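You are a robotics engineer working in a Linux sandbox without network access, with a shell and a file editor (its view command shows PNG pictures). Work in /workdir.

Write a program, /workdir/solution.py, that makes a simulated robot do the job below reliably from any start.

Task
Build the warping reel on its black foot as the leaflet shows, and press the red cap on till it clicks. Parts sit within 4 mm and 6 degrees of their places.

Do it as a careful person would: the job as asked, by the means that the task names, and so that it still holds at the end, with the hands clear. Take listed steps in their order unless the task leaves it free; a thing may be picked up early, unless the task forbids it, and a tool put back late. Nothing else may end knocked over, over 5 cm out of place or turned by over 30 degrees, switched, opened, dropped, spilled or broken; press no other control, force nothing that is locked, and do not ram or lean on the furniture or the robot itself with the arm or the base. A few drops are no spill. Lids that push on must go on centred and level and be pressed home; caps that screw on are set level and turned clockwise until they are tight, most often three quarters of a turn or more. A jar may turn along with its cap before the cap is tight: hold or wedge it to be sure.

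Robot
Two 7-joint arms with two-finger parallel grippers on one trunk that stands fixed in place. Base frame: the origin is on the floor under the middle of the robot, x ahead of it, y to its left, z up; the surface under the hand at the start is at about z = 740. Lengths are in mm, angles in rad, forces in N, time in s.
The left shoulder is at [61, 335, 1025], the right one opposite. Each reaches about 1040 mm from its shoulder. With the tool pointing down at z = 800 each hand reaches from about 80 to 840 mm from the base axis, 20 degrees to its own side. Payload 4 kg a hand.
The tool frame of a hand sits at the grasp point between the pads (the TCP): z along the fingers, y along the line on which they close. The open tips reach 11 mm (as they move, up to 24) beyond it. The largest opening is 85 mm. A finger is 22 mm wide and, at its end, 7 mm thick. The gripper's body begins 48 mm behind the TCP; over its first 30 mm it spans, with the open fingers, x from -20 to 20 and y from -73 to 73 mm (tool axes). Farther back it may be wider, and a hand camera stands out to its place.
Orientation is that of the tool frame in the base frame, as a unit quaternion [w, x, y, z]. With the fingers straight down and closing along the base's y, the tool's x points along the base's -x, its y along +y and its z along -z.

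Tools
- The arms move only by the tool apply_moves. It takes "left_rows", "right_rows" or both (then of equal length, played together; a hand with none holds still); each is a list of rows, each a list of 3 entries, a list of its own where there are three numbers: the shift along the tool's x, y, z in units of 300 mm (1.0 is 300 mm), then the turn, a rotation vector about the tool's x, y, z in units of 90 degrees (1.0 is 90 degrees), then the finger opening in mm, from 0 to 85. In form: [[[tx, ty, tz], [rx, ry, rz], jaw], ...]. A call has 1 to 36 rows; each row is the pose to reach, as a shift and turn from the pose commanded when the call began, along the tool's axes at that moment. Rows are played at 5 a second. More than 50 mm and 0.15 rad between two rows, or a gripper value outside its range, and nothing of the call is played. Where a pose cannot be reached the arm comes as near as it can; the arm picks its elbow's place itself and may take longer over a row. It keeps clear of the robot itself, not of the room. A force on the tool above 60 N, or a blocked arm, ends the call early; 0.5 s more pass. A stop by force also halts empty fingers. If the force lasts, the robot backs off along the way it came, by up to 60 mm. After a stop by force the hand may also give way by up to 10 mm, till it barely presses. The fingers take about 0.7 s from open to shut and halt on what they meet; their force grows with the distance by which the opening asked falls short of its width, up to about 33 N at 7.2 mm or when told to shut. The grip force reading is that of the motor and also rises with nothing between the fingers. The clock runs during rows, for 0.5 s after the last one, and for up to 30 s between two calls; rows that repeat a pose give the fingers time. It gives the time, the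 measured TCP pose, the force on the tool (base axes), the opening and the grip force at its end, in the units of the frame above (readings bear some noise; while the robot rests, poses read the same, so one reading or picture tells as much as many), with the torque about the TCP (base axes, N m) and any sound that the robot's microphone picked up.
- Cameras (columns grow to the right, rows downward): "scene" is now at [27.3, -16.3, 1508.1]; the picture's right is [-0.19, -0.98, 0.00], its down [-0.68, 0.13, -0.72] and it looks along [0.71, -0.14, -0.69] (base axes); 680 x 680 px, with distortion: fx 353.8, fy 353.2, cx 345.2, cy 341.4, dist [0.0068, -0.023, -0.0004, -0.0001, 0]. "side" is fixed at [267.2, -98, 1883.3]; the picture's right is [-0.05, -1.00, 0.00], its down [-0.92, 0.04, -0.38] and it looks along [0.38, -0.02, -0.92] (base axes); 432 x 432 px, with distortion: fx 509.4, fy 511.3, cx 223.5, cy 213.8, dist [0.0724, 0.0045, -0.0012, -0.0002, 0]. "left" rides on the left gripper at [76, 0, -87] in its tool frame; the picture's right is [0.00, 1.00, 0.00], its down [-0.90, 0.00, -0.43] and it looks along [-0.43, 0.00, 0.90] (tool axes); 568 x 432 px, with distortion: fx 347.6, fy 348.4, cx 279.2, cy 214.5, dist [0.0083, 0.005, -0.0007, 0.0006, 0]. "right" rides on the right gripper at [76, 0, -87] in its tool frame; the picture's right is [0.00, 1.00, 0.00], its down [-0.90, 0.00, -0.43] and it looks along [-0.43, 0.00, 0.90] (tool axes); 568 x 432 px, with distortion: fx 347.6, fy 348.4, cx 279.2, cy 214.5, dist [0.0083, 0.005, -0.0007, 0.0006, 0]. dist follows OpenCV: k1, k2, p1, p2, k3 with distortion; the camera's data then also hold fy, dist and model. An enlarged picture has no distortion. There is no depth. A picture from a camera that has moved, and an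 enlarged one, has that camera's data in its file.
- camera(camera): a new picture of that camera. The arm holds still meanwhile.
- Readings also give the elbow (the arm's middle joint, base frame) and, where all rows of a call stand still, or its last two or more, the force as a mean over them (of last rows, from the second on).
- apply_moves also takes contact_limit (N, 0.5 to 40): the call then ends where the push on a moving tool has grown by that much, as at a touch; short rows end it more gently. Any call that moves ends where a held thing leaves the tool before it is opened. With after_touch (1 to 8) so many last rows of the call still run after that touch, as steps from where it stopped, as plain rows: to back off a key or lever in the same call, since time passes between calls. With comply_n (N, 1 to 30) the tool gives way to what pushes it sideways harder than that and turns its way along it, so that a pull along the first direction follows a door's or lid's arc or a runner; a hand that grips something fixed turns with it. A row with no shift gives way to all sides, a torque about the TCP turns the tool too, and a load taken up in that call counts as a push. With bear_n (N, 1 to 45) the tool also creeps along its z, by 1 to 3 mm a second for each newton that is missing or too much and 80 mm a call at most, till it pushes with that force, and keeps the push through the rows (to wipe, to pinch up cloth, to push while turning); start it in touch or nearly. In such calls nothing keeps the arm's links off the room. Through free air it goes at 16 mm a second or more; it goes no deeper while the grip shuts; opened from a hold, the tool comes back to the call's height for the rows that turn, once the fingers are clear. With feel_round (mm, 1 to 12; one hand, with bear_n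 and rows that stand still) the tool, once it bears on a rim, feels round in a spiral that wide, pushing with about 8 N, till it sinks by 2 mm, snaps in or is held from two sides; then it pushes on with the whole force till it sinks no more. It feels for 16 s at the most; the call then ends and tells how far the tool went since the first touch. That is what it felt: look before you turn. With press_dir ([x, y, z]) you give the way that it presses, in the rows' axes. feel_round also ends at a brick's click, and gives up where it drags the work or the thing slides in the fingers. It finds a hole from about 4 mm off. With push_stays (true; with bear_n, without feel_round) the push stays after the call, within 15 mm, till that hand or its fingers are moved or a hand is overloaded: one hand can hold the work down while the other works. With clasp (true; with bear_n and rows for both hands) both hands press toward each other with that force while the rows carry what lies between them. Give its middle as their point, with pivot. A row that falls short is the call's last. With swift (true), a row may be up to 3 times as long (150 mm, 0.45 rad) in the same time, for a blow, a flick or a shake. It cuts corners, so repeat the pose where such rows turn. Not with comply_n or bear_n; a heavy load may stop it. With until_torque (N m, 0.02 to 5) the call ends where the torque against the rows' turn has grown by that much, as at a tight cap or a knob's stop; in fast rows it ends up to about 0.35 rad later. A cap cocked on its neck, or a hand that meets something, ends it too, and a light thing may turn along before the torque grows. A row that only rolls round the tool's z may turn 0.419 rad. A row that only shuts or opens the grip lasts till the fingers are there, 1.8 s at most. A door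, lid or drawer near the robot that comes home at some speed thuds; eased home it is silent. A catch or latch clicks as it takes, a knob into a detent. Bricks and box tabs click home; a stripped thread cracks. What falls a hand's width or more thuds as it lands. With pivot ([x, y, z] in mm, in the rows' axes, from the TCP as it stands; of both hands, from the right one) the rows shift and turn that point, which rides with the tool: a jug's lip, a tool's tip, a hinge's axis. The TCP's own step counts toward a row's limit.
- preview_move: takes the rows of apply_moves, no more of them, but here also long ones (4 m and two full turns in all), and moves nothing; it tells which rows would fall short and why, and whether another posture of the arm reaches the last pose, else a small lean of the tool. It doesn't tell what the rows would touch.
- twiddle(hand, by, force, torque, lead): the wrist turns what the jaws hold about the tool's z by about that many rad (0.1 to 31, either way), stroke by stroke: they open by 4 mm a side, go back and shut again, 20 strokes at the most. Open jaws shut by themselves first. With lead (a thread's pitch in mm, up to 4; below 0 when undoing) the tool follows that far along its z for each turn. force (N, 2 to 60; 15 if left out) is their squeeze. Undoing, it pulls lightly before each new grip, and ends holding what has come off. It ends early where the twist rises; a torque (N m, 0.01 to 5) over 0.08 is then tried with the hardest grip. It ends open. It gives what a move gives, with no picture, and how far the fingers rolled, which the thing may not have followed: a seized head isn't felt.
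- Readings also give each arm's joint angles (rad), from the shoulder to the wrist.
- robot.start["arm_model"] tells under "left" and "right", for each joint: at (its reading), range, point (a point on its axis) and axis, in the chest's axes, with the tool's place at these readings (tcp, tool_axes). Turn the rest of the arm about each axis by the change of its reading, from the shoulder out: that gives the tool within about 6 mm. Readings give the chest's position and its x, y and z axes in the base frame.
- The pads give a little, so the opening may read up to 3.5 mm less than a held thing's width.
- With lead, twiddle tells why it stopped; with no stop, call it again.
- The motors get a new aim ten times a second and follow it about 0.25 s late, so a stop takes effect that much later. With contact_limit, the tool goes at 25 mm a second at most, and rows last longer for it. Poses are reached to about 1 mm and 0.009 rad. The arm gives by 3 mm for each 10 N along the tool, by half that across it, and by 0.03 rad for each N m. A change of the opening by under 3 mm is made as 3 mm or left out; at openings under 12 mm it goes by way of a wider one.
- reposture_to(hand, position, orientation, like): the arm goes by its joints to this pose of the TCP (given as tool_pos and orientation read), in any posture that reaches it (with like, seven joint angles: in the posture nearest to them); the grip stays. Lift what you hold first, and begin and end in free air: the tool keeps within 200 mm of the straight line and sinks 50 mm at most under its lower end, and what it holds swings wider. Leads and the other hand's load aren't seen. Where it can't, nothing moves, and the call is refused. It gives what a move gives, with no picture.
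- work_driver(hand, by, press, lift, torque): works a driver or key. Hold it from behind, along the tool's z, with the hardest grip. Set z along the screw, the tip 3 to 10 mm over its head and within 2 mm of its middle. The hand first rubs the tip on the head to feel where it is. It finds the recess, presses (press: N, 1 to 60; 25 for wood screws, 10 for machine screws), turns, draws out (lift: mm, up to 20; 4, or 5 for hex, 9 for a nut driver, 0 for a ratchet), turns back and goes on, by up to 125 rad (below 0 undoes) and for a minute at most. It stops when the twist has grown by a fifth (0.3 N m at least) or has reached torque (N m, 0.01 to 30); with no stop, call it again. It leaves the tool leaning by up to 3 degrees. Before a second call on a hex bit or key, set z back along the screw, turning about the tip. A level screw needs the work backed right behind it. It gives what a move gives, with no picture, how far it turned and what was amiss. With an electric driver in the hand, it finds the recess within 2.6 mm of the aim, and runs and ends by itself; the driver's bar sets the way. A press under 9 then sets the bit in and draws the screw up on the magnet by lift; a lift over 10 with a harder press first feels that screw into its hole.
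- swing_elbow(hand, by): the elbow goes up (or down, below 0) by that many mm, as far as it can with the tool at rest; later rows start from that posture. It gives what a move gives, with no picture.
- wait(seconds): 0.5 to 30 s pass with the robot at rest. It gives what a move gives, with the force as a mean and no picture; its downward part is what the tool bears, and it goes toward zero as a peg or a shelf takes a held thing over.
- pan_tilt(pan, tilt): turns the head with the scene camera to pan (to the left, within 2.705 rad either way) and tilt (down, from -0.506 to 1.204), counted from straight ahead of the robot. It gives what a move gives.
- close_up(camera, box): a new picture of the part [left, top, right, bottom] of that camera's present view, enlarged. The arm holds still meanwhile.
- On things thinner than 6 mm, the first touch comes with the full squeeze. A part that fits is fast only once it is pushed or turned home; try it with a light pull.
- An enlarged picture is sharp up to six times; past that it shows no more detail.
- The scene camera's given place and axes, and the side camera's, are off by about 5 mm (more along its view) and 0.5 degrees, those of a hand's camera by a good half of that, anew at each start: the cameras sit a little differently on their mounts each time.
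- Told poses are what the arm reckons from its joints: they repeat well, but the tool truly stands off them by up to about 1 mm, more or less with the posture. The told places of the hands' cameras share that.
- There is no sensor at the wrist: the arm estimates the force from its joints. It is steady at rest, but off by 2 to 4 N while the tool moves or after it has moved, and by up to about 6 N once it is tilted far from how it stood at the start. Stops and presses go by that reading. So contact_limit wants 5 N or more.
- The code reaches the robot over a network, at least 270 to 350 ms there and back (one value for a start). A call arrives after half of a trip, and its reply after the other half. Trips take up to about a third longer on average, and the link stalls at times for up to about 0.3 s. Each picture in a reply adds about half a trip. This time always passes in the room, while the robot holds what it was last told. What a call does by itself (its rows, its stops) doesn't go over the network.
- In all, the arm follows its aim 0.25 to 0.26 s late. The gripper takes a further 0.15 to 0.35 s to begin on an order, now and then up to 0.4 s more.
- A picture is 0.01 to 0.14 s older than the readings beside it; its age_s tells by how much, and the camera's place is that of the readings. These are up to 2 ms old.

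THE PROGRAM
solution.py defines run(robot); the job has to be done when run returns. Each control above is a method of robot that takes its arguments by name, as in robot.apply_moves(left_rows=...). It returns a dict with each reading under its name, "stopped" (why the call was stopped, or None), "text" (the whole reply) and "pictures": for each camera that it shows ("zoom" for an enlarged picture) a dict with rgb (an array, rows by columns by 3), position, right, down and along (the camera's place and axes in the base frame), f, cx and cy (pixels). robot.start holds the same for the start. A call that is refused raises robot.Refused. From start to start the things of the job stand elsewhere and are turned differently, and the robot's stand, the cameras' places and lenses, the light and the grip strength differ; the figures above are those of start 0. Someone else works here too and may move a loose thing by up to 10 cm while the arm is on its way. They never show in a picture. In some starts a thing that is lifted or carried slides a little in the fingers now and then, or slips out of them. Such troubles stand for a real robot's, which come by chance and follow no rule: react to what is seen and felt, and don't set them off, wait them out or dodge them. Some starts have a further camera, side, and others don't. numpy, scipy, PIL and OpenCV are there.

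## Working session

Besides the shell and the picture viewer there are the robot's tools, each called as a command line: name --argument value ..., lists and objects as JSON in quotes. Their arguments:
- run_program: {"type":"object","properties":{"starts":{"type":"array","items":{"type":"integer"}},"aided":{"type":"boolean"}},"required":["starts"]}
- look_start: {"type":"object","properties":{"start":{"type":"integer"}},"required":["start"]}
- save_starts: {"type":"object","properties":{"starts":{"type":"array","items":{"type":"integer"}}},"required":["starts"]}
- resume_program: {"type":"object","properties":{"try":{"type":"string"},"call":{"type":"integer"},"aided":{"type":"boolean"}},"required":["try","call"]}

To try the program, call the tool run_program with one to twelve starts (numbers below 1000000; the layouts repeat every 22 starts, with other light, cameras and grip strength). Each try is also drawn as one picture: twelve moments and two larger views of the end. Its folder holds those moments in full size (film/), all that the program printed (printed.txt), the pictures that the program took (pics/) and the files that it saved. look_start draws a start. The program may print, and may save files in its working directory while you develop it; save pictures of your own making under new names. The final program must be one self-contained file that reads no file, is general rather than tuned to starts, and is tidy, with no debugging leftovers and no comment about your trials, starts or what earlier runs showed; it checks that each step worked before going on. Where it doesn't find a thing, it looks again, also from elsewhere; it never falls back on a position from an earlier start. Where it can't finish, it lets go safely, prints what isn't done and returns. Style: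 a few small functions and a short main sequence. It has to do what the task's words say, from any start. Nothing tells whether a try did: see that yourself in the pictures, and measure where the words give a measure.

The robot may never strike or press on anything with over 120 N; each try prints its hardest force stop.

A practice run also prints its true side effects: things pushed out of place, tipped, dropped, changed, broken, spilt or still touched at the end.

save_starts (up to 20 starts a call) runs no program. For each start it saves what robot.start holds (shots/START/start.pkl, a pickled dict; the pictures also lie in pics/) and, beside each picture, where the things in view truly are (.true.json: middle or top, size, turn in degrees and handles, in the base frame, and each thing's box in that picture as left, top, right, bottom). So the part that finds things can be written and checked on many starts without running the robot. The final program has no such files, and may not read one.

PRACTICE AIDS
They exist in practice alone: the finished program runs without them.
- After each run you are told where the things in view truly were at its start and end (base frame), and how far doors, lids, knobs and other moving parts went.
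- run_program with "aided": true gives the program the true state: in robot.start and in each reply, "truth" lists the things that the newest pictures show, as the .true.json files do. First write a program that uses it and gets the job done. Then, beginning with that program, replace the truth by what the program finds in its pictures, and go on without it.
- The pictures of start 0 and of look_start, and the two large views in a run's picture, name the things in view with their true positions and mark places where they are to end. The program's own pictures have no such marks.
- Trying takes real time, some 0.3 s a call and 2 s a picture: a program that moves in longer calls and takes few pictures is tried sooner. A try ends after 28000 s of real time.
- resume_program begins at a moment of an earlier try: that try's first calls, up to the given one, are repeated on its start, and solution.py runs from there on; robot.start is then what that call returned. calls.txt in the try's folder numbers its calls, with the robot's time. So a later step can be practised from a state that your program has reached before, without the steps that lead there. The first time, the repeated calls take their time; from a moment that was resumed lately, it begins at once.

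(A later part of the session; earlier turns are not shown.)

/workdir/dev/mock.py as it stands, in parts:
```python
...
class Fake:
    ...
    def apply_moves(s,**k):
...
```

```bash
cd /workdir; cat dev/p7_job.py dev/footer.py; cat dev/build.sh
```

```text
# ---------------------------------------------------------------- taking a part

def plan(bench, thing, steps, others):
    """The hand, grip and goal of the first of so many moves that bring a part to its seat; None if there are none."""
    tools = list(grips(thing))
    for goal in bench.resting_places(thing.shape) if steps > 1 else [bench.seat()]:
        for hand in bench.hands_for((thing.at + goal.pose[:3, 3] * (steps > 1)) / (1 + (steps > 1))):
            tool = best_grip(hand, thing, tools, goal, others, bench.balked)[1]
            if tool is not None:
                if steps == 1 or plan(bench, Thing(thing.shape, goal.pose), steps - 1, others):
                    return hand, tool, goal
                break
    return None


def choose(bench):
    """The loose part to go on next, with its plan; None if it turns out to be on its seat.

    Parts that aren't known are looked for, also from elsewhere.
    """
    def rank(part):
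        ready = abs(part.pose[2, 2] - seat.pose[2, 2]) < 0.3 or shape is not ARM
        return part.clearance([bench.foot, *bench.built]) > 25, not ready, norm((part.at - bench.foot.at)[:2])

    shape, seat, count, hopeless = bench.next_shape(), bench.seat(), len(bench.built), []
    looks = chain([bench.survey], (partial(bench.inspect, np.array([x, bench.foot.at[1] + y, TABLE_Z]), shape, False)
                                   for y in (-250, 0, -500, 250, 500) for x in (780, 560)))
    while len(bench.built) == count:
        parts = [part for part in bench.loose if part.shape is shape and part not in hopeless]
        part = min(parts, key=rank, default=None)
        if part is None:
            look = bench.missing(shape) and next(looks, None)
            if not look:
                raise Trouble(f"there is no {shape.name} that can be taken")
            look()
        elif not part.sure:
            in_rack = shape is STAVE and bench.rack and bench.rack.gap(part.corners()) < -5
            bench.inspect(carry(bench.rack.pose, (39, 0, 70)) if in_rack else part.at, shape, True)
            bench.loose = [other for other in bench.loose if other is not part]
        else:
            for steps in (1, 2, 3):
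                if move := plan(bench, part, steps, bench.things(but=part)):
                    return part, *move
            hopeless.append(part)
    return None


def take(bench, hand, thing, tool):
    """Looks at the part once more from just over it, then grips and lifts it."""
    shape, others = thing.shape, bench.things(but=thing)
    bench.bring_in(hand)
    bench.balked.append(thing.pose @ tool)
    hand.opening = width_across(shape, tool) + 13
    hover = HOVER + 33 * (thing.corners()[:, 2].max() > (thing.pose @ tool)[2, 3] + 15)
    hand.travel(shift(z=hover) @ thing.pose @ tool, bench.things(), [thing.pose @ tool])
    thing.sure = False
    if not refit(thing, [hand.view(thing.surroundings(16))], others, 5, (2, 2, 0.4, 0.5, 0.5, 2), 0.55):
        bench.balked.pop()
        raise Trouble(f"the {shape.name} is not where it was")
    target = thing.pose @ tool
    free = hand.move(shift(z=hover) @ target) and hand.feel((14 - hover) * UP, 10)
    if free:
        hand.settle(shift(z=14) @ target, 0.6)
        free = hand.feel(-14 * UP, 7, 12) or hand.pose[2, 3] < target[2, 3] + (5 if shape is ARM else 1.5)
    if not free:
        hand.move(shift(z=30) @ hand.aim)
        raise Trouble(f"something is in the way of the fingers at the {shape.name}")
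    hand.set_fingers(0)
    if abs(hand.width - width_across(shape, tool) + 0.75) > 3.25:
        hand.set_fingers(width_across(shape, tool) + 13)
        hand.move(shift(z=HOVER) @ hand.aim)
        raise Trouble(f"the fingers missed the {shape.name}")
    grip = inv(hand.pose) @ thing.pose
    hand.held, hand.grip = thing, shift(y=-carry(grip, nearest_on_axis(shape, tool))[1]) @ grip
    bench.loose.remove(thing)
    bench.balked.clear()
    lift(bench, hand)


def nearest_on_axis(shape, tool):
    """The point of the part's long axis that lies between the pads."""
    return tool[:3, 3] * {ARM: (1, 0, 0), STAVE: (0, 0, 1)}.get(shape, (0, 0, 0))


def lift(bench, hand):
    """Lifts the part off the axle if it is on it, and else as far as nothing is over it."""
    part, things = hand.held, bench.things()
    way = TABLE_Z + AXLE_TOP + 10 - part.lowest()
    if norm((part.at - bench.foot.at)[:2]) > 8:
        least = min(hand.clearance(hand.aim, things), 3) - 1.5
        way = next((z - 5 for z in range(10, 50, 5) if hand.clearance(shift(z=z) @ hand.aim, things) < least), 45)
    hand.move(shift(z=way) @ hand.aim, step=15)


def measure_held(hand, views):
    """Finds how the part sits in the fingers, where it may have slid."""
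    shape, pad = hand.held.shape, carry(hand.pose, (0, 0, 12))
    slips = [(0, 0), (-5, 0), (5, 0), (-11, 0), (11, 0), (0, 5), (-5, 5), (5, 5), (0, 11)]
    guesses = [Thing(shape, shift(z=-sunk) @ turn(*angle * hand.pose[:3, 1], about=pad) @ hand.held.pose)
               for angle, sunk in slips]
    best, score = best_of(guesses, views, [], (2, 2, 2, 3, 3, 2), 6)
    if score < 0.45:
        raise Trouble(f"the {shape.name} doesn't show in the fingers")
    hand.held.pose, hand.grip = best.pose, inv(hand.pose) @ best.pose


def let_go(hand):
    hand.held = None
    hand.set_fingers(round(hand.width) + 12)
    hand.move(hand.aim @ shift(z=-32), step=15)


def put_down(bench, hand, goals):
    """Puts the held part down at the first of these goals that the hand can get to."""
    part = hand.held
    poses = (goal.best(hand, inv(hand.grip), bench.things())[1] for goal in goals)
    pose = next((pose for pose in poses if pose is not None), None)
    if pose is None:
        raise Trouble(f"there is no place to put the {part.shape.name} down")
    hand.travel(shift(z=25) @ pose @ inv(hand.grip), bench.things(), [pose @ inv(hand.grip)], pause=2)
    with suppress(Trouble):
        measure_held(hand, [hand.view(part.surroundings(10))])
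    hand.move(shift(z=22) @ pose @ inv(hand.grip))
    hand.settle(shift(z=22) @ pose @ inv(hand.grip), 0.6)
    hand.feel(-24 * UP, 6, 7)
    part.pose, part.sure = shift(*(part.at - pose[:3, 3])[:2]) @ pose, True
    bench.loose.append(part)
    let_go(hand)


# ---------------------------------------------------------------- putting a part on

def stand_by(bench, hand, over, mate):
    """A pose close to the one over the seat, from which the camera sees the place that the held part goes on."""
    around = mate + circle(11, 0, count=8)[:, :3]
    for way, swing in product((22, 30, 38, 46, 56, 68, 82), (180, 90, -90, 135, -135)):
        pose = aside(over, swing, way, 6)
        if (not any(solid.hides(around, hand.camera_pose(pose)[:3, 3], 1).any() for solid in hand.solids(pose))
                and hand.reaches(pose) and hand.clearance(pose, bench.things()) > 6):
            return pose
    raise Trouble(f"there is no place from which to see the seat of the {hand.held.shape.name}")


def measure_seat(bench, hand, views, seat):
    """The seat as the views show it, from the hole or the axle's tip that the part goes on."""
    shape = hand.held.shape
    bench.follow_reel(views, [hand.held])
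    now = bench.seat().pose
    if shape is STAVE:
        outward = bearing(now[:3, 3] - bench.foot.at)
        mate, others = Thing(ARM_END, shift(*now[:2, 3], TABLE_Z + LOWER_CROSS) @ turn(z=outward)), []
    else:
        mate, others = Thing(AXLE_TIP, bench.foot.pose), bench.built
    if not refit(mate, views[1:], [hand.held, *others], 6, (1, 1, 2 if shape is STAVE else 0.3, 0, 0, 0), 0.35):
        raise Trouble(f"the seat of the {shape.name} doesn't show")
    spin = wrapped(bearing(now[:3, 0]) - bearing(seat[:3, 0]), 180) if shape is ARM and bench.parts(ARM) else 0
    return frame((*mate.at[:2], now[2, 3]), (turn(z=spin) @ seat)[:3, :3])


def line_up(bench, hand, goal):
    """Brings the held part exactly over its seat, and gives the seat."""
    part, seat = hand.held, goal.best(hand, inv(hand.grip), bench.things())[1]
    if seat is None:
        raise Trouble(f"the {part.shape.name} can't be brought to its seat with this grip")
    mate = seat[:3, 3] - 60 * UP if part.shape is STAVE else bench.foot.at + (AXLE_TOP - 6) * UP
    over = shift(z=goal.rise) @ seat @ inv(hand.grip)
    hand.travel(stand_by(bench, hand, over, mate), bench.things(), [over, seat @ inv(hand.grip)], pause=2)
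    views = [hand.view(), hand.view(np.vstack([ball(mate, 16), ball(part.at, 32 if part.shape is RING else 20)]))]
    measure_held(hand, views)
    seat = measure_seat(bench, hand, views, seat)
    over = shift(z=goal.rise) @ seat @ inv(hand.grip)
    if not hand.move(shift(z=6) @ over, over):
        raise Trouble(f"the {part.shape.name} was held up over its seat")
    hand.settle(over)
    return seat


def lower(hand, seat):
    """Lowers the held part onto its seat, feeling round once if it rests on a rim; tells whether it got there."""
    def left():
        return hand.held.at[2] - seat[2, 3]

    def down_to(height, force, speed):
        return hand.feel((seat[:3, 3] - hand.held.at) * (0.7, 0.7, 1) + height * UP, force, speed)

    free = hand.feel(-min(left() + 0.5, 34) * UP, 7, 10)
    if not free and left() > 4:
        hand.press(9, feel_round=3)
        seat, free = frame((*hand.held.at[:2], seat[2, 3])), "sank" in hand.readings["text"]
    while free and left() > 16:
        free = down_to(max(left() - 45, 14), 10, 25)
    if free and left() > 0.5:
        down_to(-0.8, 7, 10)
    return left() < 3


def press_home(hand):
    """Presses the cap on till it clicks; where no click is heard, a light pull tells whether it is fast."""
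    rest = hand.aim
    for force in (14, 22, 30):
        hand.press(force)
        if hand.heard & {"snap", "click"}:
            break
    hand.move(frame(hand.pose[:3, 3], rest[:3, :3]) @ shift(z=-0.5), pause=2)
    return bool(hand.heard & {"snap", "click"}) or not hand.feel(5 * UP, 5, 4)


def put_on(bench, hand):
    """Puts the held part on its seat, lets go, and checks that it is there: the cap by its click, the rest by sight."""
    shape, count = hand.held.shape, len(bench.built)
    seat = line_up(bench, hand, bench.seat())
    over = hand.aim
    hand.heard.clear()
    if not (lower(hand, seat) and (shape is not CAP or press_home(hand))):
        hand.move(frame((*hand.aim[:2, 3], over[2, 3]), hand.aim[:3, :3]), step=15)
        raise Trouble(f"the {shape.name} doesn't go home")
    let_go(hand)
    if shape is CAP:
        bench.built.append(Thing(shape, seat))
    else:
        bench.loose += bench.check_seat([hand.view(Thing(shape, seat).surroundings(18))], True, seat)
    if len(bench.built) == count:
        raise Trouble(f"the {shape.name} doesn't sit right")


# ---------------------------------------------------------------- the job

def add_part(bench, failures):
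    """Puts the next part on the reel. After a failure it looks round again, or takes the part afresh."""
    shape, hand = bench.next_shape(), next((hand for hand in bench.hands if hand.held), None)
    if hand and failures % 3 == 0:
        put_down(bench, hand, bench.resting_places(shape))
    if failures and not (hand and hand.held):
        bench.survey()
    for _ in range(4):
        if hand and hand.held:
            return put_on(bench, hand)
        if not (choice := choose(bench)):
            return None
        part, hand, tool, goal = choice
        take(bench, hand, part, tool)
        if not goal.is_seat:
            put_down(bench, hand, chain([goal], bench.resting_places(shape)))
    raise Trouble(f"no good grip on the {shape.name} was found")


def persist(robot, step, tries):
    """Does a step, telling it how often it has failed, till it works; tells whether it did."""
    for failures in range(tries):
        try:
            step(failures)
            return True
        except (Trouble, robot.Refused) as trouble:
            print(trouble)
    return False


def stand_back(bench, hand, failures):
    """Lets go of what the hand still holds, on the table or else on what is under it, and clears the hand away."""
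    if hand.held and not failures:
        put_down(bench, hand, bench.resting_places(hand.held.shape))
    if hand.held:
        hand.feel((TABLE_Z - hand.held.lowest()) * UP, 7)
        let_go(hand)
    if failures:
        hand.move(shift(z=30) @ hand.aim)
    hand.park(bench.things())


def run(robot):
    bench = Bench(robot)
    going = persist(robot, lambda failures: bench.get_ready(), 3)
    while going and bench.next_shape():
        going = persist(robot, partial(add_part, bench), 10)
    for hand in bench.hands:
        persist(robot, partial(stand_back, bench, hand), 3)
    if not going:
        print("Not done:", ", ".join(shape.name for shape in ORDER[len(bench.built):]))


# ================================================================ DEV FOOTER
_SAVE=__SAVE__; _STATE='__STATE__'
import time as _time, pickle as _pickle, traceback as _tb, inspect as _insp
_S = dict(n=0, bench=None, truth={}, t0=_time.time())
def _desc(t):
    return f"{t.shape.name or 'x'} {np.round(t.at,1).tolist()} yaw {bearing(t.pose[:3,0]):.1f} lean {np.round(np.degrees(np.arcsin(np.clip(t.pose[:2,2],-1,1))),1).tolist()}{'' if t.pose[2,2]>0 else ' DOWN'}"
def _log(*a):
    b=_S['bench']; print(f"[{b.left.readings.get('time',0):.0f}s #{_S['n']}]" if b else '', *a)
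class _Robot:
    def __init__(s, r): s._r=r; s.start=r.start
    def __getattr__(s, name):
        f=getattr(s._r,name)
        if not callable(f) or isinstance(f,type): return f
        def g(**k):
            r=f(**k); _S['n']+=1
            if 'truth' in r: _S['truth']=r['truth']
            if r.get('stopped'): _log('   stopped:',r['stopped'][:110])
            for key in r:
                if 'sound' in key or 'hear' in key: _log('   SOUND',repr(key),r[key],[l for l in r['text'].splitlines() if str(r[key]) in l])
            if 'feel_round' in k: _log('   FEEL',{x:r[x] for x in r if x not in ('pictures','truth','text') and not x.startswith(('left_','right_','chest'))},r['text'][:400])
            for p in r.get('pictures',{}).values(): p['call']=_S['n']
            return r
        return g
def _ov(tag, things, views, others=()):
    ims=[]
    for view in views:
        im=np.clip(view.rgb,0,255).astype(np.uint8)[:,:,::-1].copy()
        for t in things:
            P,_=visible_edges([t],view,[o for o in list(others)+list(things) if o is not t])
            for u,v in view.pixels(P): cv2.circle(im,(int(round(u*16)),int(round(v*16))),10,(255,255,0),-1,cv2.LINE_AA,4)
        ims.append(cv2.copyMakeBorder(im,0,max(0,440-im.shape[0]),0,0,cv2.BORDER_CONSTANT))
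    h=min(i.shape[0] for i in ims)
    cv2.imwrite(f"ov_{_S['n']:03d}_{tag}.jpg",np.hstack([i[:h] for i in ims]),[1,88])
_names={id(v):k for k,v in list(globals().items()) if isinstance(v,Shape)}
def _dump(tag, views, **extra):
    b=_S['bench']; T=lambda t:t and (_names[id(t.shape)],t.pose.copy(),t.sure)
    _pickle.dump(dict(tag=tag,views=[(v._call,v._corr,v._hand) for v in views],foot=T(b.foot),leaflet=T(b.leaflet),rack=T(b.rack),built=[T(t) for t in b.built],loose=[T(t) for t in b.loose],table=b.table,
        hands={h.name:(h.pose,T(h.held),h.grip,h.correction) for h in (b.left,b.right)},truth=_S['truth'],**extra),open(f"st_{_S['n']:03d}_{tag}.pkl",'wb'))
_vi=View.__init__
def _view_init(s,picture,correction=np.eye(4),hand=()):
    _vi(s,picture,correction,hand); s._call=np.array(picture['position']).tolist()+[picture['f'],picture['cx'],picture['cy']]; s._corr=correction; s._hand=(hand[0].pose,hand[0].shape.corners[:,1].max()*2-15) if len(hand) else None
View.__init__=_view_init
def _wrap(owner,name,after=None,before=None):
    f=owner[name] if isinstance(owner,dict) else getattr(owner,name)
    def g(*a,**k):
        if before: before(*a,**k)
        r=None
        try:
            r=f(*a,**k); return r
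        finally:
            if after:
                try: after(r,*a,**k)
                except Exception: _tb.print_exc()
    if isinstance(owner,dict): owner[name]=g
    else: setattr(owner,name,g)
_G=globals()
_wrap(Bench,'__init__',lambda r,b,*a:_S.update(bench=b))
_wrap(Bench,'find_fixtures',lambda r,b:_log('fixtures',_desc(b.foot),_desc(b.leaflet)))
_wrap(Bench,'calibrate',lambda r,b,h:_log('calib',h.name,np.round(h.correction[:3,3],2),np.round(turn_of(h.correction),2),_desc(b.foot)))
def _after_scan(r,b,views,shape,sure=False):
    _log('scan',len(views),shape.name,'sure' if sure else '')
    if len(views)>1 or shape is STAVE: _ov('scan',b.things(),views)
    for t in b.loose+[b.rack]*(STAVE is shape and b.rack is not None):
        if t.shape is shape or t is b.rack: _log('     ',_desc(t),t.sure,round(likeness([t],views,b.things(but=t)),2))
_wrap(Bench,'scan',_after_scan,lambda b,views,shape,sure=False:_dump('scan_'+_names[id(shape)],views,shape=_names[id(shape)]))
def _after_fit(r,thing,views,others,*a,**k):
    who=_insp.stack()[2].function
    if who=='<genexpr>': who=_insp.stack()[3].function
    if who in ('take','measure_seat','calibrate','follow_reel','inspect'): _log('   fit',who,_desc(thing),r,round(likeness([thing],views,others),2))
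    if who in ('take',): _ov(who,[thing],views,others); _dump(who,views,thing=(_names[id(thing.shape)],thing.pose))
_wrap(_G,'refit',_after_fit)
def _after_best(r,guesses,views,others,*a,**k):
    who=_insp.stack()[2].function
    if who=='spot_on_seat':
        _log('   seated?',_desc(r[0]),round(r[1],2),round(colour_share(r[0],views,others),2))
        if _insp.stack()[4].function=='put_on': _ov('seated',[r[0]],views,others); _dump('seated',views,thing=(_names[id(r[0].shape)],r[0].pose))
_wrap(_G,'best_of',_after_best)
def _tool(p): return f"at {np.round(p[:3,3],1).tolist()} head {wrapped(bearing(p[:3,1])+90):.0f} tilt {np.degrees(np.arccos(-p[2,2])):.0f}"
_wrap(_G,'take',lambda r,b,h,t,tool:_log('took',h.name,h.width,_tool(h.pose),h.readings[h.name+'_joint angles']),lambda b,h,t,tool:_log('TAKE',_desc(t),_tool(t.pose@tool)))
def _before_held(h,views): _S['g0']=h.held.pose.copy(); _dump('held',views)
_wrap(_G,'measure_held',lambda r,h,views:_log('held',_desc(h.held),'moved',np.round(h.held.at-_S['g0'][:3,3],1),np.round(turn_of(h.held.pose@inv(_S['g0'])),1),round(likeness([h.held],views),2)),_before_held)
_wrap(_G,'measure_seat',lambda r,b,h,views,seat:(_log('seat',r is not None and np.round(r[:3,3],1),_tool(h.pose),h.readings[h.name+'_joint angles']),_ov('seat',[h.held,b.foot]+b.built,views)))
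_wrap(_G,'lower',lambda r,h,seat:_log('lowered:',r,'off',h.held and np.round(h.held.at-seat[:3,3],1),h.readings[h.name+'_ft_force']),lambda h,seat:_log('over: off',np.round(h.held.at-seat[:3,3],1)))
def _save(r,b,shape):
    T=lambda t:t and (_names[id(t.shape)],t.pose.copy(),t.sure)
    small=lambda p:{k:(np.zeros(v.shape,np.uint8) if k=='rgb' else v) for k,v in p.items()}
    st={k:v for k,v in b.robot.start.items() if k not in ('pictures','truth')}; st['pictures']={k:small(v) for k,v in b.robot.start['pictures'].items()}
    b.left.note(b.robot.wait(seconds=0.5))
    d=dict(green=np.packbits(b.overview.colours['green']>0),ov=(b.overview.f,b.overview.centre,b.overview.pose,b.overview.rgb.shape),start=st,head=small(b.head_picture),hc=b.head_correction,table=b.table,foot=T(b.foot),leaflet=T(b.leaflet),rack=T(b.rack),built=[T(t) for t in b.built],loose=[T(t) for t in b.loose],
           hands={h.name:(h.aim,h.opening,h.correction) for h in (b.left,b.right)},n=_S['n'])
    import zlib; open(f"bench_{_S['n']}.z",'wb').write(zlib.compress(_pickle.dumps(d))); _log('SAVED',len(b.built),'built')
if _SAVE:
    _wrap(_G,'put_on',lambda r,b,h:h.held or _save(r,b,None)); _wrap(Bench,'get_ready',lambda r,b:_save(r,b,None))
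if _STATE:
    import zlib,base64
    _D=_pickle.loads(zlib.decompress(base64.b64decode(_STATE))); _S['n']=_D['n']
    def _T(t):
        if not t: return None
        x=Thing(_G[t[0]],t[1]); x.sure=t[2]; return x
    def _restore(b):
        b.head_picture,b.head_correction,b.table=_D['head'],_D['hc'],_D['table']
        b.foot,b.leaflet,b.rack=_T(_D['foot']),_T(_D['leaflet']),_T(_D['rack']); b.built=[_T(t) for t in _D['built']]; b.loose=[_T(t) for t in _D['loose']]
        if 'ov' in _D:
            v=b.overview=View.__new__(View); v.f,v.centre,v.pose,sh=_D['ov']; v.eye=v.pose[:3,3]; v.colours={'green':np.unpackbits(_D['green'])[:sh[0]*sh[1]].reshape(sh[:2]).astype(np.float32)}
        for h in (b.left,b.right): h.aim,h.opening,h.correction=_D['hands'][h.name]
    Bench.get_ready=_restore
def _timed(owner,name):
    t=[]
    _wrap(owner,name,lambda r,*a,**k:(lambda d:d>1.5 and _log('   CPU',name,round(d,1)))(_time.process_time()-t.pop()),lambda *a,**k:t.append(_time.process_time()))
for _o,_n in ((_G,'plan'),(Hand,'travel'),(Bench,'scan'),(Hand,'viewpoints'),(_G,'measure_held'),(_G,'find_rack'),(Bench,'seat'),(_G,'stand_by')): _timed(_o,_n)
_ea=Hand.ease
def _ease(h,poses): e=_ea(h,poses); _S.setdefault('ease',[]).append(round(float(e),2)); return e
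Hand.ease=_ease
def _after_travel(r,h,*a,**k):
    e=_S.pop('ease',[]); now=h.linkage.leeway(h.joints,[h.pose],0)[0]
    if len(e)>1 or now<0.4 or min(e,default=0)<0.35: _log('   travel',h.name,e,'now',round(now,2),h.joints.tolist())
_wrap(Hand,'travel',_after_travel)
_ti=Trouble.__init__
def _trouble(s,*a): _ti(s,*a); _log('TROUBLE',*a)
Trouble.__init__=_trouble
_run=run
def run(robot):
    r=_Robot(robot)
    if _STATE: r.start={**_D['start'],**{k:v for k,v in robot.start.items() if k!='pictures'}}
    try: _run(r)
    finally: _log('END wall',round(_time.time()-_S['t0']),'cpu',round(_time.process_time()))
#!/bin/bash
# build.sh [final | nosave | path/to/bench_N.z]
cd /workdir; cat dev/p[0-9]_*.py > solution.py
if [ "$1" != final ]; then python3 - "$1" <<'E' >> solution.py
import sys,base64,os
a=sys.argv[1]; st=base64.b64encode(open(a,'rb').read()).decode() if os.path.isfile(a) else ''
print(open('dev/footer.py').read().replace('__SAVE__',str(a!='nosave')).replace('__STATE__',st))
E
fi
python3 -c "import ast;ast.parse(open('/workdir/solution.py').read())"; wc -l solution.py
```

View /workdir/runs/013_start12/film.png

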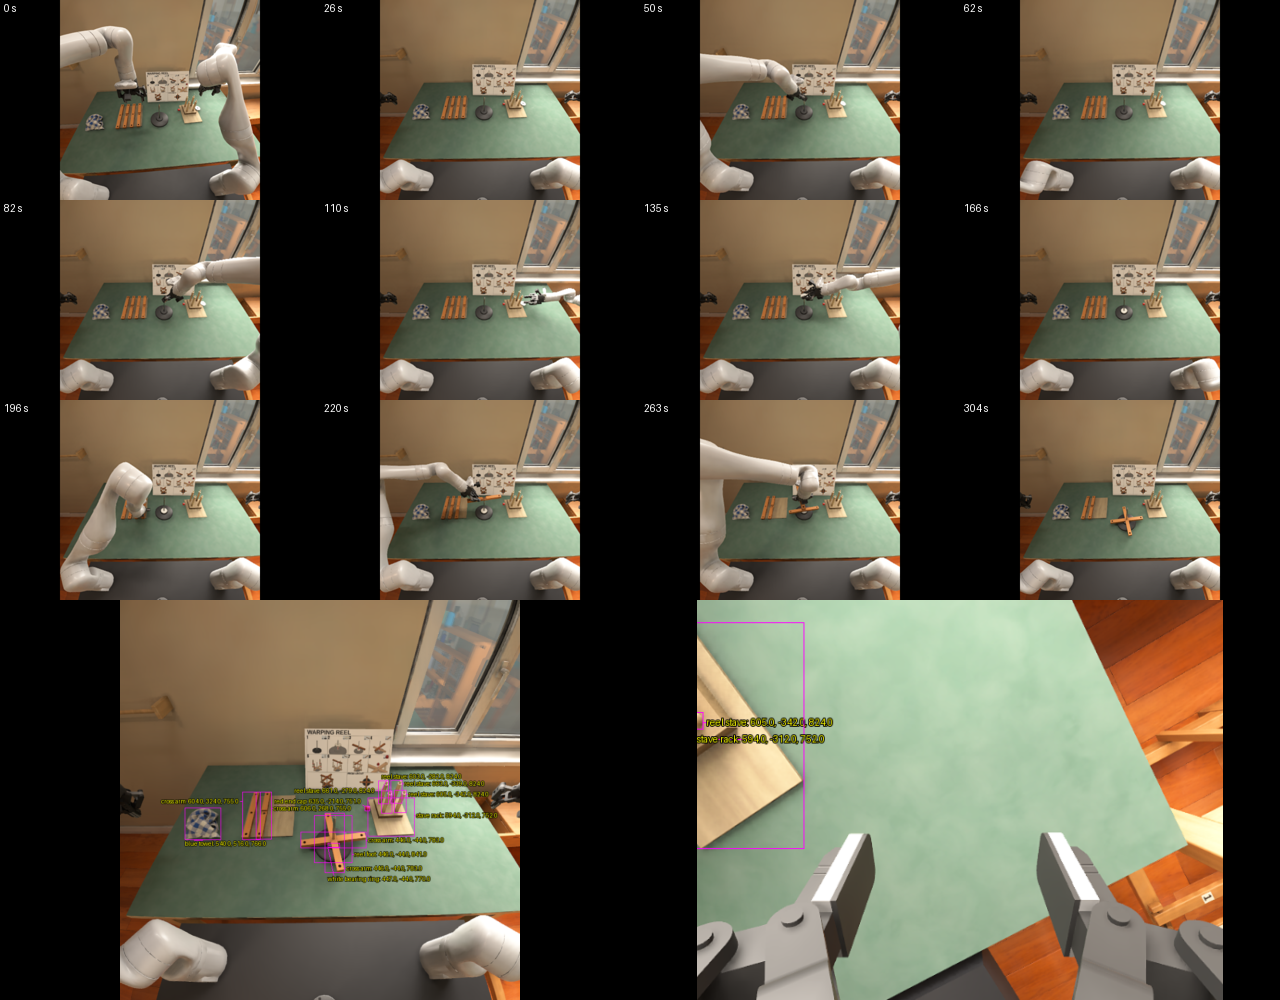

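```bash
cd /workdir; sed -n '98,118p' runs/013_start12/calls.txt | cut -c1-400; ls runs/013_start12/pics | tail -30
```

```text
98 256.2 s apply_moves
99 263.1 s apply_moves
100 263.4 s camera
101 263.9 s close_up
102 266.5 s apply_moves
103 267.9 s apply_moves
104 269.1 s apply_moves
105 270.4 s apply_moves
106 271.6 s apply_moves
107 275.9 s apply_moves
108 278.7 s apply_moves
109 281.6 s apply_moves
110 284.0 s apply_moves
111 286.4 s apply_moves
112 290.5 s apply_moves
113 291.8 s wait
114 297.6 s apply_moves
115 298.0 s close_up
116 298.7 s close_up
117 299.5 s close_up
118 300.2 s close_up
095_left.json
095_left.png
097_zoom.json
097_zoom.png
113_left.json
113_left.png
116_left.json
116_left.png
127_left.json
127_left.png
128_zoom.json
128_zoom.png
144_zoom.json
144_zoom.png
145_zoom.json
145_zoom.png
146_zoom.json
146_zoom.png
147_zoom.json
147_zoom.png
148_zoom.json
148_zoom.png
149_zoom.json
149_zoom.png
150_zoom.json
150_zoom.png
151_zoom.json
151_zoom.png
152_zoom.json
152_zoom.png
```

```bash
cd /workdir; cat > /tmp/probe.py <<'E'
import numpy as np
from scipy.spatial.transform import Rotation as R
def show(robot,tag):
    r=robot.camera(camera='side') if False else robot.camera(camera='left')
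    t=r.get('truth')
    print(tag,[ (x.get('name'),x.get('middle') or x.get('top'),x.get('turn')) for x in (t if isinstance(t,list) else t.get('things',t)) if any(k in str(x.get('name')) for k in ('foot','arm','ring'))])
def run(robot):
    s=robot.start
    print(s['text'])
    r=robot.camera(camera='left'); print(str(r.get('truth'))[:1500])
    w,x,y,z=s['left_orientation']; A=R.from_quat([x,y,z,w]).as_matrix()
    up=A.T@np.array([0,0,1.])
    for k in range(7):
        rows=[[list(up*25*(j+1)/3/300),[0,0,0],0.0] for j in range(3)]
        r=robot.apply_moves(left_rows=rows)
        print(k,r['stopped'],r['left_tool_pos'],r['left_ft_force'],r['left_moment'],r['left_gripper_width'],[l for l in r['text'].splitlines() if 'sound' in l])
        try: show(robot,k)
        except Exception as e: print(e)
E
cp /tmp/probe.py solution.py; cat shots/12/pics/*scene*.true.json | head -c 900
```

```text
{"time_s": 0.0, "things": [{"name": "reel foot", "centre": [545.0, -25.0, 841.0], "size": [156.0, 156.0, 202.0], "yaw": 126.0, "tilt": 0, "foot_top_z": [740.0, 942.0], "box": [308, 354, 368, 433]}, {"name": "cross arm", "centre": [608.0, 156.0, 755.0], "size": [260.0, 26.0, 18.0], "yaw": 1.0, "tilt": 0, "foot_top_z": [746.0, 764.0], "box": [261, 350, 277, 433]}, {"name": "cross arm", "centre": [607.0, 212.0, 755.0], "size": [260.0, 26.0, 18.0], "yaw": 1.0, "tilt": 180, "foot_top_z": [746.0, 764.0], "box": [237, 352, 258, 435]}, {"name": "cross arm", "centre": [606.0, 268.0, 755.0], "size": [260.0, 26.0, 18.0], "yaw": 1.0, "tilt": 0, "foot_top_z": [746.0, 764.0], "box": [213, 353, 238, 437]}, {"name": "cross arm", "centre": [604.0, 324.0, 755.0], "size": [260.0, 26.0, 18.0], "yaw": 1.0, "tilt": 180, "foot_top_z": [746.0, 764.0], "box": [189, 355, 219, 440]}, {"name": "reel stave",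 "centre
```

resume_program --try "013_start12" --call 111 --aided true

```text
start 12: the program ran to its end; ended at 304 s after 15 calls; force stops 0; side effects: none; picture: runs/014_start12/film.png
truly, at the start (base frame, mm): reel foot middle [545.0, -25.0, 841.0], turned 126.0 degrees; cross arm middle [608.0, 156.0, 755.0], turned 1.0 degrees; cross arm middle [607.0, 212.0, 755.0], turned 1.0 degrees; cross arm middle [606.0, 268.0, 755.0], turned 1.0 degrees; cross arm middle [604.0, 324.0, 755.0], turned 1.0 degrees; reel stave middle [603.0, -282.0, 824.0], turned -88.0 degrees; reel stave middle [605.0, -342.0, 824.0], turned -88.0 degrees; reel stave middle [661.0, -279.0, 824.0], turned -88.0 degrees; reel stave middle [663.0, -339.0, 824.0], turned -88.0 degrees; white bearing ring middle [642.0, -400.0, 748.0], turned -129.0 degrees; red end cap middle [635.0, -214.0, 751.0], turned 163.0 degrees; stave rack middle [594.0, -312.0, 752.0], turned -88.0 degrees; arm board middle [606.0, 240.0, 743.0], turned -89.0 degrees; warping reel leaflet middle [855.0, -129.0, 873.0], turned -92.0 degrees
truly, at the end (base frame, mm): reel foot middle [468.0, -41.0, 841.0], turned 137.0 degrees; cross arm middle [468.0, -42.0, 783.0], turned -71.0 degrees; cross arm middle [468.0, -41.0, 790.0], turned 19.0 degrees; cross arm middle [606.0, 268.0, 755.0], turned 1.0 degrees; cross arm middle [604.0, 324.0, 755.0], turned 1.0 degrees; reel stave middle [603.0, -282.0, 824.0], turned -88.0 degrees; reel stave middle [605.0, -342.0, 824.0], turned -88.0 degrees; reel stave middle [661.0, -279.0, 824.0], turned -88.0 degrees; reel stave middle [663.0, -339.0, 824.0], turned -88.0 degrees; white bearing ring middle [468.0, -41.0, 770.0], turned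 -117.0 degrees; red end cap middle [635.0, -214.0, 751.0], turned 163.0 degrees; stave rack middle [594.0, -312.0, 752.0], turned -88.0 degrees; arm board middle [606.0, 240.0, 743.0], turned -89.0 degrees; warping reel leaflet middle [855.0, -129.0, 873.0], turned -92.0 degrees
e': 'reel stave', 'centre': [663.0, -339.0, 824.0], 'size': [18.0, 18.0, 152.0], 'yaw': -88.0, 'tilt': 0, 'foot_top_z': [748.0, 900.0]}, {'name': 'white bearing ring', 'centre': [545.0, -26.0, 770.0], 'size': [54.0, 54.0, 8.0], 'yaw': -128.0, 'tilt': 0, 'foot_top_z': [766.0, 774.0]}, {'name': 'red end cap', 'centre': [635.0, -214.0, 751.0], 'size': [22.0, 22.0, 18.
0 None [491.8, -33.8, 830.5] [4.8, -1.7, -5.8] [-0.15, 0.05, -0.22] 25.9 []
0 [('reel foot', None, None), ('cross arm', None, None), ('cross arm', None, None), ('cross arm', None, None), ('cross arm', None, None), ('white bearing ring', None, None), ('arm board', None, None)]
1 None [489.2, -31.4, 854.0] [0.5, 3.0, -18.5] [-0.33, 0.01, -0.12] 25.9 []
1 [('reel foot', None, None), ('cross arm', None, None), ('cross arm', None, None), ('cross arm', None, None), ('cross arm', None, None), ('white bearing ring', None, None), ('arm board', None, None)]
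2 None [491.8, -32.9, 885.3] [-1.0, 0.5, -19.4] [-0.47, 0.02, -0.14] 25.9 []
2 [('reel foot', None, None), ('cross arm', None, None), ('cross arm', None, None), ('cross arm', None, None), ('cross arm', None, None), ('white bearing ring', None, None), ('arm board', None, None)]
3 None [491.7, -33.9, 910.2] [-2.4, -0.8, -21.6] [0.01, -0.26, 0.03] 25.9 []
3 [('reel foot', None, None), ('cross arm', None, None), ('cross arm', None, None), ('cross arm', None, None), ('cross arm', None, None), ('white bearing ring', None, None), ('arm board', None, None)]
4 stopped in row 3 (left hand): the held thing left the tool; the commanded pose is now the measured one [488.1, -43.1, 957.4] [-7.7, -1.7, -1.3] [0.03, 0.11, -0.04] 0.0 []
4 [('reel foot', None, None), ('cross arm', None, None), ('cross arm', None, None), ('cross arm', None, None), ('cross arm', None, None), ('white bearing ring', None, None), ('arm board', None, None)]
5 stopped in row 3 (left hand): the held thing left the tool; the commanded pose is now the measured one [491.9, -38.6, 979.7] [-2.8, 0.6, 2.0] [-0.13, -0.36, 0.01] 0.0 []
5 [('reel foot', None, None), ('cross arm', None, None), ('cross arm', None, None), ('cross arm', None, None), ('cross arm', None, None), ('white bearing ring', None, None), ('arm board', None, None)]
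6 None [491.3, -38.0, 1000.2] [-3.1, 0.6, 3.8] [-0.06, -0.2, 0.13] 0.0 []
6 [('reel foot', None, None), ('cross arm', None, None), ('cross arm', None, None), ('cross arm', None, None), ('cross arm', None, None), ('white bearing ring', None, None), ('arm board', None, None)]
```

```bash
cd /workdir; dev/build.sh; head -42 runs/013_start12/printed.txt | cut -c1-200; grep -h "calib " runs/*/printed.txt | cut -c1-150; cat dev/dbg.py dev/env.py dev/ed.py; ls runs/013_start12/pics | head -30; head -c 2500 runs/014_start12/printed.txt
```

```text
1815 solution.py
[25s #6] fixtures foot [545.3, -22.5, 740.0] yaw 0.0 lean [0.0, -0.0] x [762.9, -122.1, 740.0] yaw -1.2 lean [-0.0, -0.0]
[25s #7]    fit follow_reel foot [545.3, -22.6, 740.0] yaw 0.0 lean [0.0, -0.0] True 0.69
[25s #7] scan 1 cross arm 
[25s #7]       cross arm [605.9, 159.2, 755.0] yaw 1.9 lean [0.0, 0.0] False 0.81
[25s #7]       cross arm [603.8, 215.1, 755.0] yaw 1.9 lean [-0.0, -0.0] DOWN False 0.88
[25s #7]       cross arm [602.0, 270.9, 755.0] yaw 1.9 lean [0.0, 0.0] False 0.83
[25s #7]       cross arm [600.2, 326.9, 755.0] yaw 1.8 lean [-0.0, 0.0] DOWN False 0.87
[25s #7]    CPU scan 1.8
[25s #7]    seated? bearing ring [541.6, -22.7, 766.9] yaw 0.0 lean [0.1, 0.7] 0.72 0.0
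[25s #7] scan 1 bearing ring 
[25s #7]       bearing ring [643.1, -394.3, 751.0] yaw 0.0 lean [0.0, -0.0] False 0.82
[25s #7] scan 1 cap 
[25s #7]       cap [634.6, -211.7, 751.0] yaw 0.0 lean [0.0, 0.0] False 0.72
[25s #7] scan 1 stave 
[25s #7]       stave [609.0, -338.1, 824.2] yaw 3.1 lean [0.1, 0.1] False 0.66
[25s #7]       stave [605.8, -278.2, 824.3] yaw 3.1 lean [0.3, -0.2] False 0.68
[25s #7]       stave [666.9, -335.0, 824.3] yaw 3.1 lean [0.4, -0.2] False 0.7
[25s #7]       stave [663.4, -275.2, 824.0] yaw 3.1 lean [-0.2, -0.1] False 0.62
[25s #7]       rack [597.0, -308.8, 740.0] yaw 3.1 lean [0.0, -0.0] False 0.84
[36s #9]    fit calibrate foot [543.9, -29.1, 737.6] yaw -0.0 lean [0.0, 0.0] True 0.76
[44s #10]    travel left [-0.01, 0.91] now 1.09 [1.621, 1.07, 0.724, 1.321, 0.421, 1.121, -1.965]
[44s #11]    fit calibrate foot [548.7, -27.0, 738.6] yaw 0.0 lean [-0.0, 0.0] True 0.68
[50s #13]    fit calibrate foot [542.7, -28.4, 737.1] yaw -0.0 lean [0.0, 0.0] True 0.78
[55s #15]    fit calibrate foot [540.8, -26.5, 737.7] yaw -0.0 lean [0.0, 0.0] True 0.72
[55s #15] calib left [-3.41 -1.71 -3.58] [-0.38 -0.24  0.06] foot [545.1, -24.3, 740.0] yaw 0.0 lean [0.0, 0.0]
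[71s #19]    fit calibrate foot [547.0, -25.3, 743.5] yaw 0.0 lean [-0.0, 0.0] True 0.68
[77s #21]    fit calibrate foot [545.7, -23.3, 743.7] yaw 0.0 lean [-0.0, 0.0] True 0.74
[82s #23]    fit calibrate foot [547.8, -24.4, 743.7] yaw 0.0 lean [-0.0, 0.0] True 0.82
[88s #25]    fit calibrate foot [546.2, -26.9, 743.8] yaw 0.0 lean [0.0, 0.0] True 0.79
[88s #25] calib right [0.26 2.9  3.34] [-0.07 -0.23 -0.  ] foot [544.8, -25.3, 740.0] yaw 0.0 lean [0.0, 0.0]
[90s #26] SAVED 0 built
[101s #30]    fit inspect rack [594.3, -311.4, 740.0] yaw 1.9 lean [0.0, -0.0] True 0.6
[101s #30]    seated? bearing ring [544.8, -25.3, 770.0] yaw 0.0 lean [0.0, 0.0] 0.0 0.0
[101s #30] scan 2 bearing ring sure
[101s #30]       bearing ring [641.9, -398.9, 747.7] yaw 0.9 lean [1.3, -8.7] True 0.88
[101s #30]    CPU plan 4.6
[101s #30] TAKE bearing ring [641.9, -398.9, 747.7] yaw 0.9 lean [1.3, -8.7] at [639.3, -408.9, 763.6] head 69 tilt 63
[110s #32]    fit take bearing ring [642.2, -399.0, 748.6] yaw 0.3 lean [1.0, -9.1] True 0.95
[120s #37] took right 52.1 at [639.9, -409.3, 810.4] head 68 tilt 63 [-1.065, 1.494, -1.127, 1.232, 0.093, 1.016, 1.679]
[128s #40] held bearing ring [522.8, -76.8, 958.6] yaw 0.0 lean [-0.9, -0.4] moved [ 0.7 -0.2 -0.3] [ 0.7 -0.9  0.1] 0.93
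[128s #40]    fit follow_reel foot [545.1, -25.2, 740.0] yaw 0.0 lean [-0.0, -0.0] True 0.67
[128s #40]    fit measure_seat x [545.0, -25.3, 740.0] yaw 0.0 lean [0.0, -0.0] True 0.63
[56s #23] calib left [ 1.85 -0.19  2.8 ] [ 0.01 -0.21  0.06] foot [693.5, -138.0, 740.0] yaw 0.0 lean [0.0, 0.0]
[85s #39] calib right [ 1.61 -3.5  -1.56] [-0.33 -0.2   0.07] foot [693.1, -137.7, 740.0] yaw 0.0 lean [0.0, 0.0]
[56s #23] calib left [1.56 0.43 2.87] [ 0.14 -0.23  0.04] foot [693.8, -137.7, 740.0] yaw 0.0 lean [0.0, 0.0]
[86s #39] calib right [ 0.87 -2.73 -1.89] [-0.2  -0.19  0.03] foot [693.0, -137.0, 740.0] yaw 0.0 lean [0.0, 0.0]
[57s #23] calib left [ 1.59 -1.78  2.99] [-0.21 -0.25  0.01] foot [693.9, -137.8, 740.0] yaw 0.0 lean [0.0, 0.0]
[87s #39] calib right [ 0.61 -3.47 -1.74] [-0.38 -0.15  0.04] foot [692.7, -137.0, 740.0] yaw 0.0 lean [0.0, 0.0]
[56s #15] calib left [-0.65  1.22  6.07] [-0.3   0.04 -0.48] foot [620.2, -51.8, 740.0] yaw 0.0 lean [0.0, 0.0]
[89s #24] calib right [0. 0. 0.] [0. 0. 0.] foot [623.4, -48.1, 740.0] yaw 0.0 lean [0.0, 0.0]
[143s #38] calib left [-0.68  1.63  6.39] [-0.28  0.02 -0.6 ] foot [620.2, -51.5, 740.0] yaw 0.0 lean [0.0, 0.0]
[182s #49] calib right [-0.4   0.93  7.3 ] [-0.33 -0.05 -0.01] foot [621.4, -48.4, 740.0] yaw 0.0 lean [0.0, 0.0]
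[44s #10] calib left [0. 0. 0.] [0. 0. 0.] foot [543.8, -29.5, 740.0] yaw 0.0 lean [0.0, 0.0]
[97s #23] calib left [0. 0. 0.] [0. 0. 0.] foot [542.5, -29.1, 740.0] yaw 0.0 lean [0.0, 0.0]
[148s #36] calib left [0. 0. 0.] [0. 0. 0.] foot [542.4, -28.9, 740.0] yaw 0.0 lean [0.0, 0.0]
[55s #15] calib left [-3.41 -1.71 -3.58] [-0.38 -0.24  0.06] foot [545.1, -24.3, 740.0] yaw 0.0 lean [0.0, 0.0]
[88s #25] calib right [0.26 2.9  3.34] [-0.07 -0.23 -0.  ] foot [544.8, -25.3, 740.0] yaw 0.0 lean [0.0, 0.0]
# dev helpers: exec'd on top of the solution's namespace
import json, glob
def load(f, corr=np.eye(4), opening=None):
    d=json.load(open(f.replace('.png','.json'))); d={k:(np.array(v) if isinstance(v,list) else v) for k,v in d.items()}
    d['rgb']=cv2.imread(f)[:,:,::-1].copy(); v=View(d,corr)
    if opening is not None: v.hand=hand_at(v.pose@inv(corr)@inv(CAMERA_MOUNT),opening)
    return v
def overlay(view, things, others=(), k=1):
    im=np.clip(view.rgb,0,255).astype(np.uint8)[:,:,::-1].copy()
    if k!=1: im=cv2.resize(im,None,fx=k,fy=k,interpolation=cv2.INTER_CUBIC)
    if things:
        P,_=visible_edges(things,view,others)
        for u,v in view.pixels(P):
            cv2.circle(im,(int(round(((u+.5)*k-.5)*16)),int(round(((v+.5)*k-.5)*16))),12,(255,255,0),-1,cv2.LINE_AA,4)
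    return im
def classes(view):
    im=np.zeros(view.rgb.shape,np.uint8)
    for n,c in dict(green=(0,90,0),grey=(80,80,80),tan=(110,170,200),orange=(0,120,255),red=(0,0,255),white=(255,255,255)).items(): im[view.colours[n]>0]=c
    return im
def sheet(ims,cols=3,w=568,out='/tmp/m.png'):
    ims=[cv2.resize(i,(w,int(i.shape[0]*w/i.shape[1])),interpolation=cv2.INTER_AREA) for i in ims]; h=max(i.shape[0] for i in ims)
    W=np.zeros((h*((len(ims)+cols-1)//cols),w*cols,3),np.uint8)
    for k,i in enumerate(ims): W[(k//cols)*h:(k//cols)*h+i.shape[0],(k%cols)*w:(k%cols+1)*w]=i
    cv2.imwrite(out,W)
def desc(t): return f"{t.shape.name} at {np.round(t.at,2)} yaw {bearing(t.pose[:3,0]):.2f} axis {np.round(np.degrees(np.arcsin(np.clip(t.pose[:2,2],-1,1))),1)}{'' if t.pose[2,2]>0 else ' DOWN'}"
np.set_printoptions(precision=2,suppress=True,linewidth=170)
import pickle, os
def state(f):
    """load a st_*.pkl: returns dict with Things and Views"""
    d=pickle.load(open(f,'rb')); G=globals()
    def T(t):
        if not t: return None
        x=Thing(G[t[0]],t[1].copy()); x.sure=len(t)>2 and t[2]; return x
    views=[]
    js=sorted(glob.glob(os.path.dirname(f)+'/pics/*.json'))
    for call,corr,hand in d['views']:
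        best=None
        for j in js:
            m=json.load(open(j)); e=np.abs(np.array(list(m['position'])+[m['f'],m['cx'],m['cy']])-call).sum()
            if best is None or e<best[0]: best=(e,j)
        v=load(best[1].replace('.json','.png'),corr); v.file=best[1]
        if hand: v.hand=hand_at(hand[0],hand[1])
        if d['table'] is not None: v.keep_to(d['table'])
        views.append(v)
    d['views']=views
    for k in ('foot','leaflet','rack','thing'): d[k]=T(d.get(k))
    for k in ('built','loose'): d[k]=[T(t) for t in d[k]]
    d['held']={n:T(h[1]) for n,h in d['hands'].items()}
    d['fixed']=[t for t in [d['foot'],d['leaflet'],d['rack']]+d['built'] if t]
    return d
import glob
for _f in sorted(glob.glob('/workdir/dev/p[0-9]_*.py'))+['/workdir/dev/dbg.py']: exec(compile(open(_f).read(),_f,'exec'))
def sub(f,a,b,n=1):
    f='/workdir/dev/'+f; s=open(f).read(); assert s.count(a)>=1,(f,a); assert n!=1 or s.count(a)==1,('many',f,a); open(f,'w').write(s.replace(a,b))
def block(f,start,end,new):
    f='/workdir/dev/'+f; s=open(f).read(); a=s.index(start); b=s.index(end,a+1) if end else len(s); open(f,'w').write(s[:a]+new+s[b:])
000_left.json
000_left.png
000_right.json
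000_right.png
000_scene.json
000_scene.png
000_side.json
000_side.png
008_scene.json
008_scene.png
009_zoom.json
009_zoom.png
012_left.json
012_left.png
015_left.json
015_left.png
018_left.json
018_left.png
020_left.json
020_left.png
027_right.json
027_right.png
030_right.json
030_right.png
033_right.json
033_right.png
036_right.json
036_right.png
040_zoom.json
040_zoom.png
time: 286.4
left_tool_pos: [491.7, -34.2, 810.3]
left_orientation: [-0.031, 0.96, 0.084, 0.265]
left_ft_force: [3.4, -0.1, 2.5]
left_moment: [-0.08, -0.06, 0.04]
left_gripper_width: 25.9
left_grasp_force: 25.7
left_joint angles: [0.641, 0.85, -0.517, 1.707, 1.278, 0.925, -2.107]
left_elbow: [315.1, 147.0, 1305.0]
right_tool_pos: [400.2, -559.8, 1029.9]
right_orientation: [0.032, 0.958, -0.257, 0.127]
right_ft_force: [2.6, 1.3, 1.1]
right_moment: [-0.03, 0.43, -0.07]
right_gripper_width: 64.0
right_grasp_force: 0.1
right_joint angles: [-0.648, 0.091, -0.03, 1.854, -0.033, 0.935, 0.108]
right_elbow: [87.1, -356.9, 1444.0]
left joints allow a turn about the tool's z of: [5.061, -2.793]
chest position: [-0.0, 0.0, 1024.7]
chest axes: [[1.0, 0.0, -0.0001], [0.0, 1.0, 0.0], [0.0001, 0.0, 1.0]]
head pan, tilt: [0.0, 0.85]
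stopped in row 7 (left hand): the force on the tool changed by as much as was asked; the commanded pose now lies on the row's line, as far along as the tool got
[{'name': 'reel foot', 'centre': [545.0, -25.0, 841.0], 'size': [156.0, 156.0, 202.0], 'yaw': 126.0, 'tilt': 0, 'foot_top_z': [740.0, 942.0]}, {'name': 'cross arm', 'centre': [545.0, -25.0, 783.0], 'size': [260.0, 26.0, 18.0], 'yaw': -80.0, 'tilt': 0, 'foot_top_z': [774.0, 792.0]}, {'name': 'cross arm', 'centre': [544.0, -25.0, 792.0], 'size': [260.0, 26.0, 18.0], 'yaw': 10.0, 'tilt': 179, 'foot_top_z': [782.0, 802.0]}, {'name': 'cross arm', 'centre': [606.0, 268.0, 755.0], 'size': [260.0, 26.0, 18.0], 'yaw': 1.0, 'tilt': 0, 'foot_top_z': [746.0, 764.0]}, {'name': 'cross arm', 'centre': [604.0, 324.0, 755.0], 'size': [260.0, 26.0, 18.0], 'yaw': 1.0, 'tilt': 180, 'foot_top_z': [746.0, 764.0]}, {'name': 'reel stave', 'centre': [603.0, -282.0, 824.0], 'size': [18.0, 18.0, 152.0], 'yaw': -88.0, 'tilt': 0, 'foot_top_z': [748.0, 900.0]}, {'name': 'reel stave', 'centre': [605.0, -342.0, 824.0], 'size': [18.0, 18.0, 152.0], 'yaw': -88.0, 'tilt': 0, 'foot_top_z': [748.0, 900.0]}, {'name': 'reel stave', 'centre': [661.0, -279.0, 824.0], 'size': [18.0, 18.0, 152.0], 'yaw': -88.0, 'tilt': 0, 'foot_top_z': [748.0, 900.0]}, {'name': 'reel stave', 'centre': [663.0, -339.0, 824.0], 'size': [18.0, 18.0, 152.0], 'yaw': -88.0, 'tilt': 0, 'foot_top_z': [748.0, 900.0]}, {'name': 'white bearing ring', 'centre': [545.0, -26.0, 770.0], 'size': [54.0, 54.0, 8.0], 'yaw': -128.0, 'tilt': 0, 'foot_top_z': [766.0, 774.0]}, {'name': 'red end cap', 'centre': [635.0, -214.0, 751.0], 'size': [22.0, 22.0, 18.
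0 None [491
```

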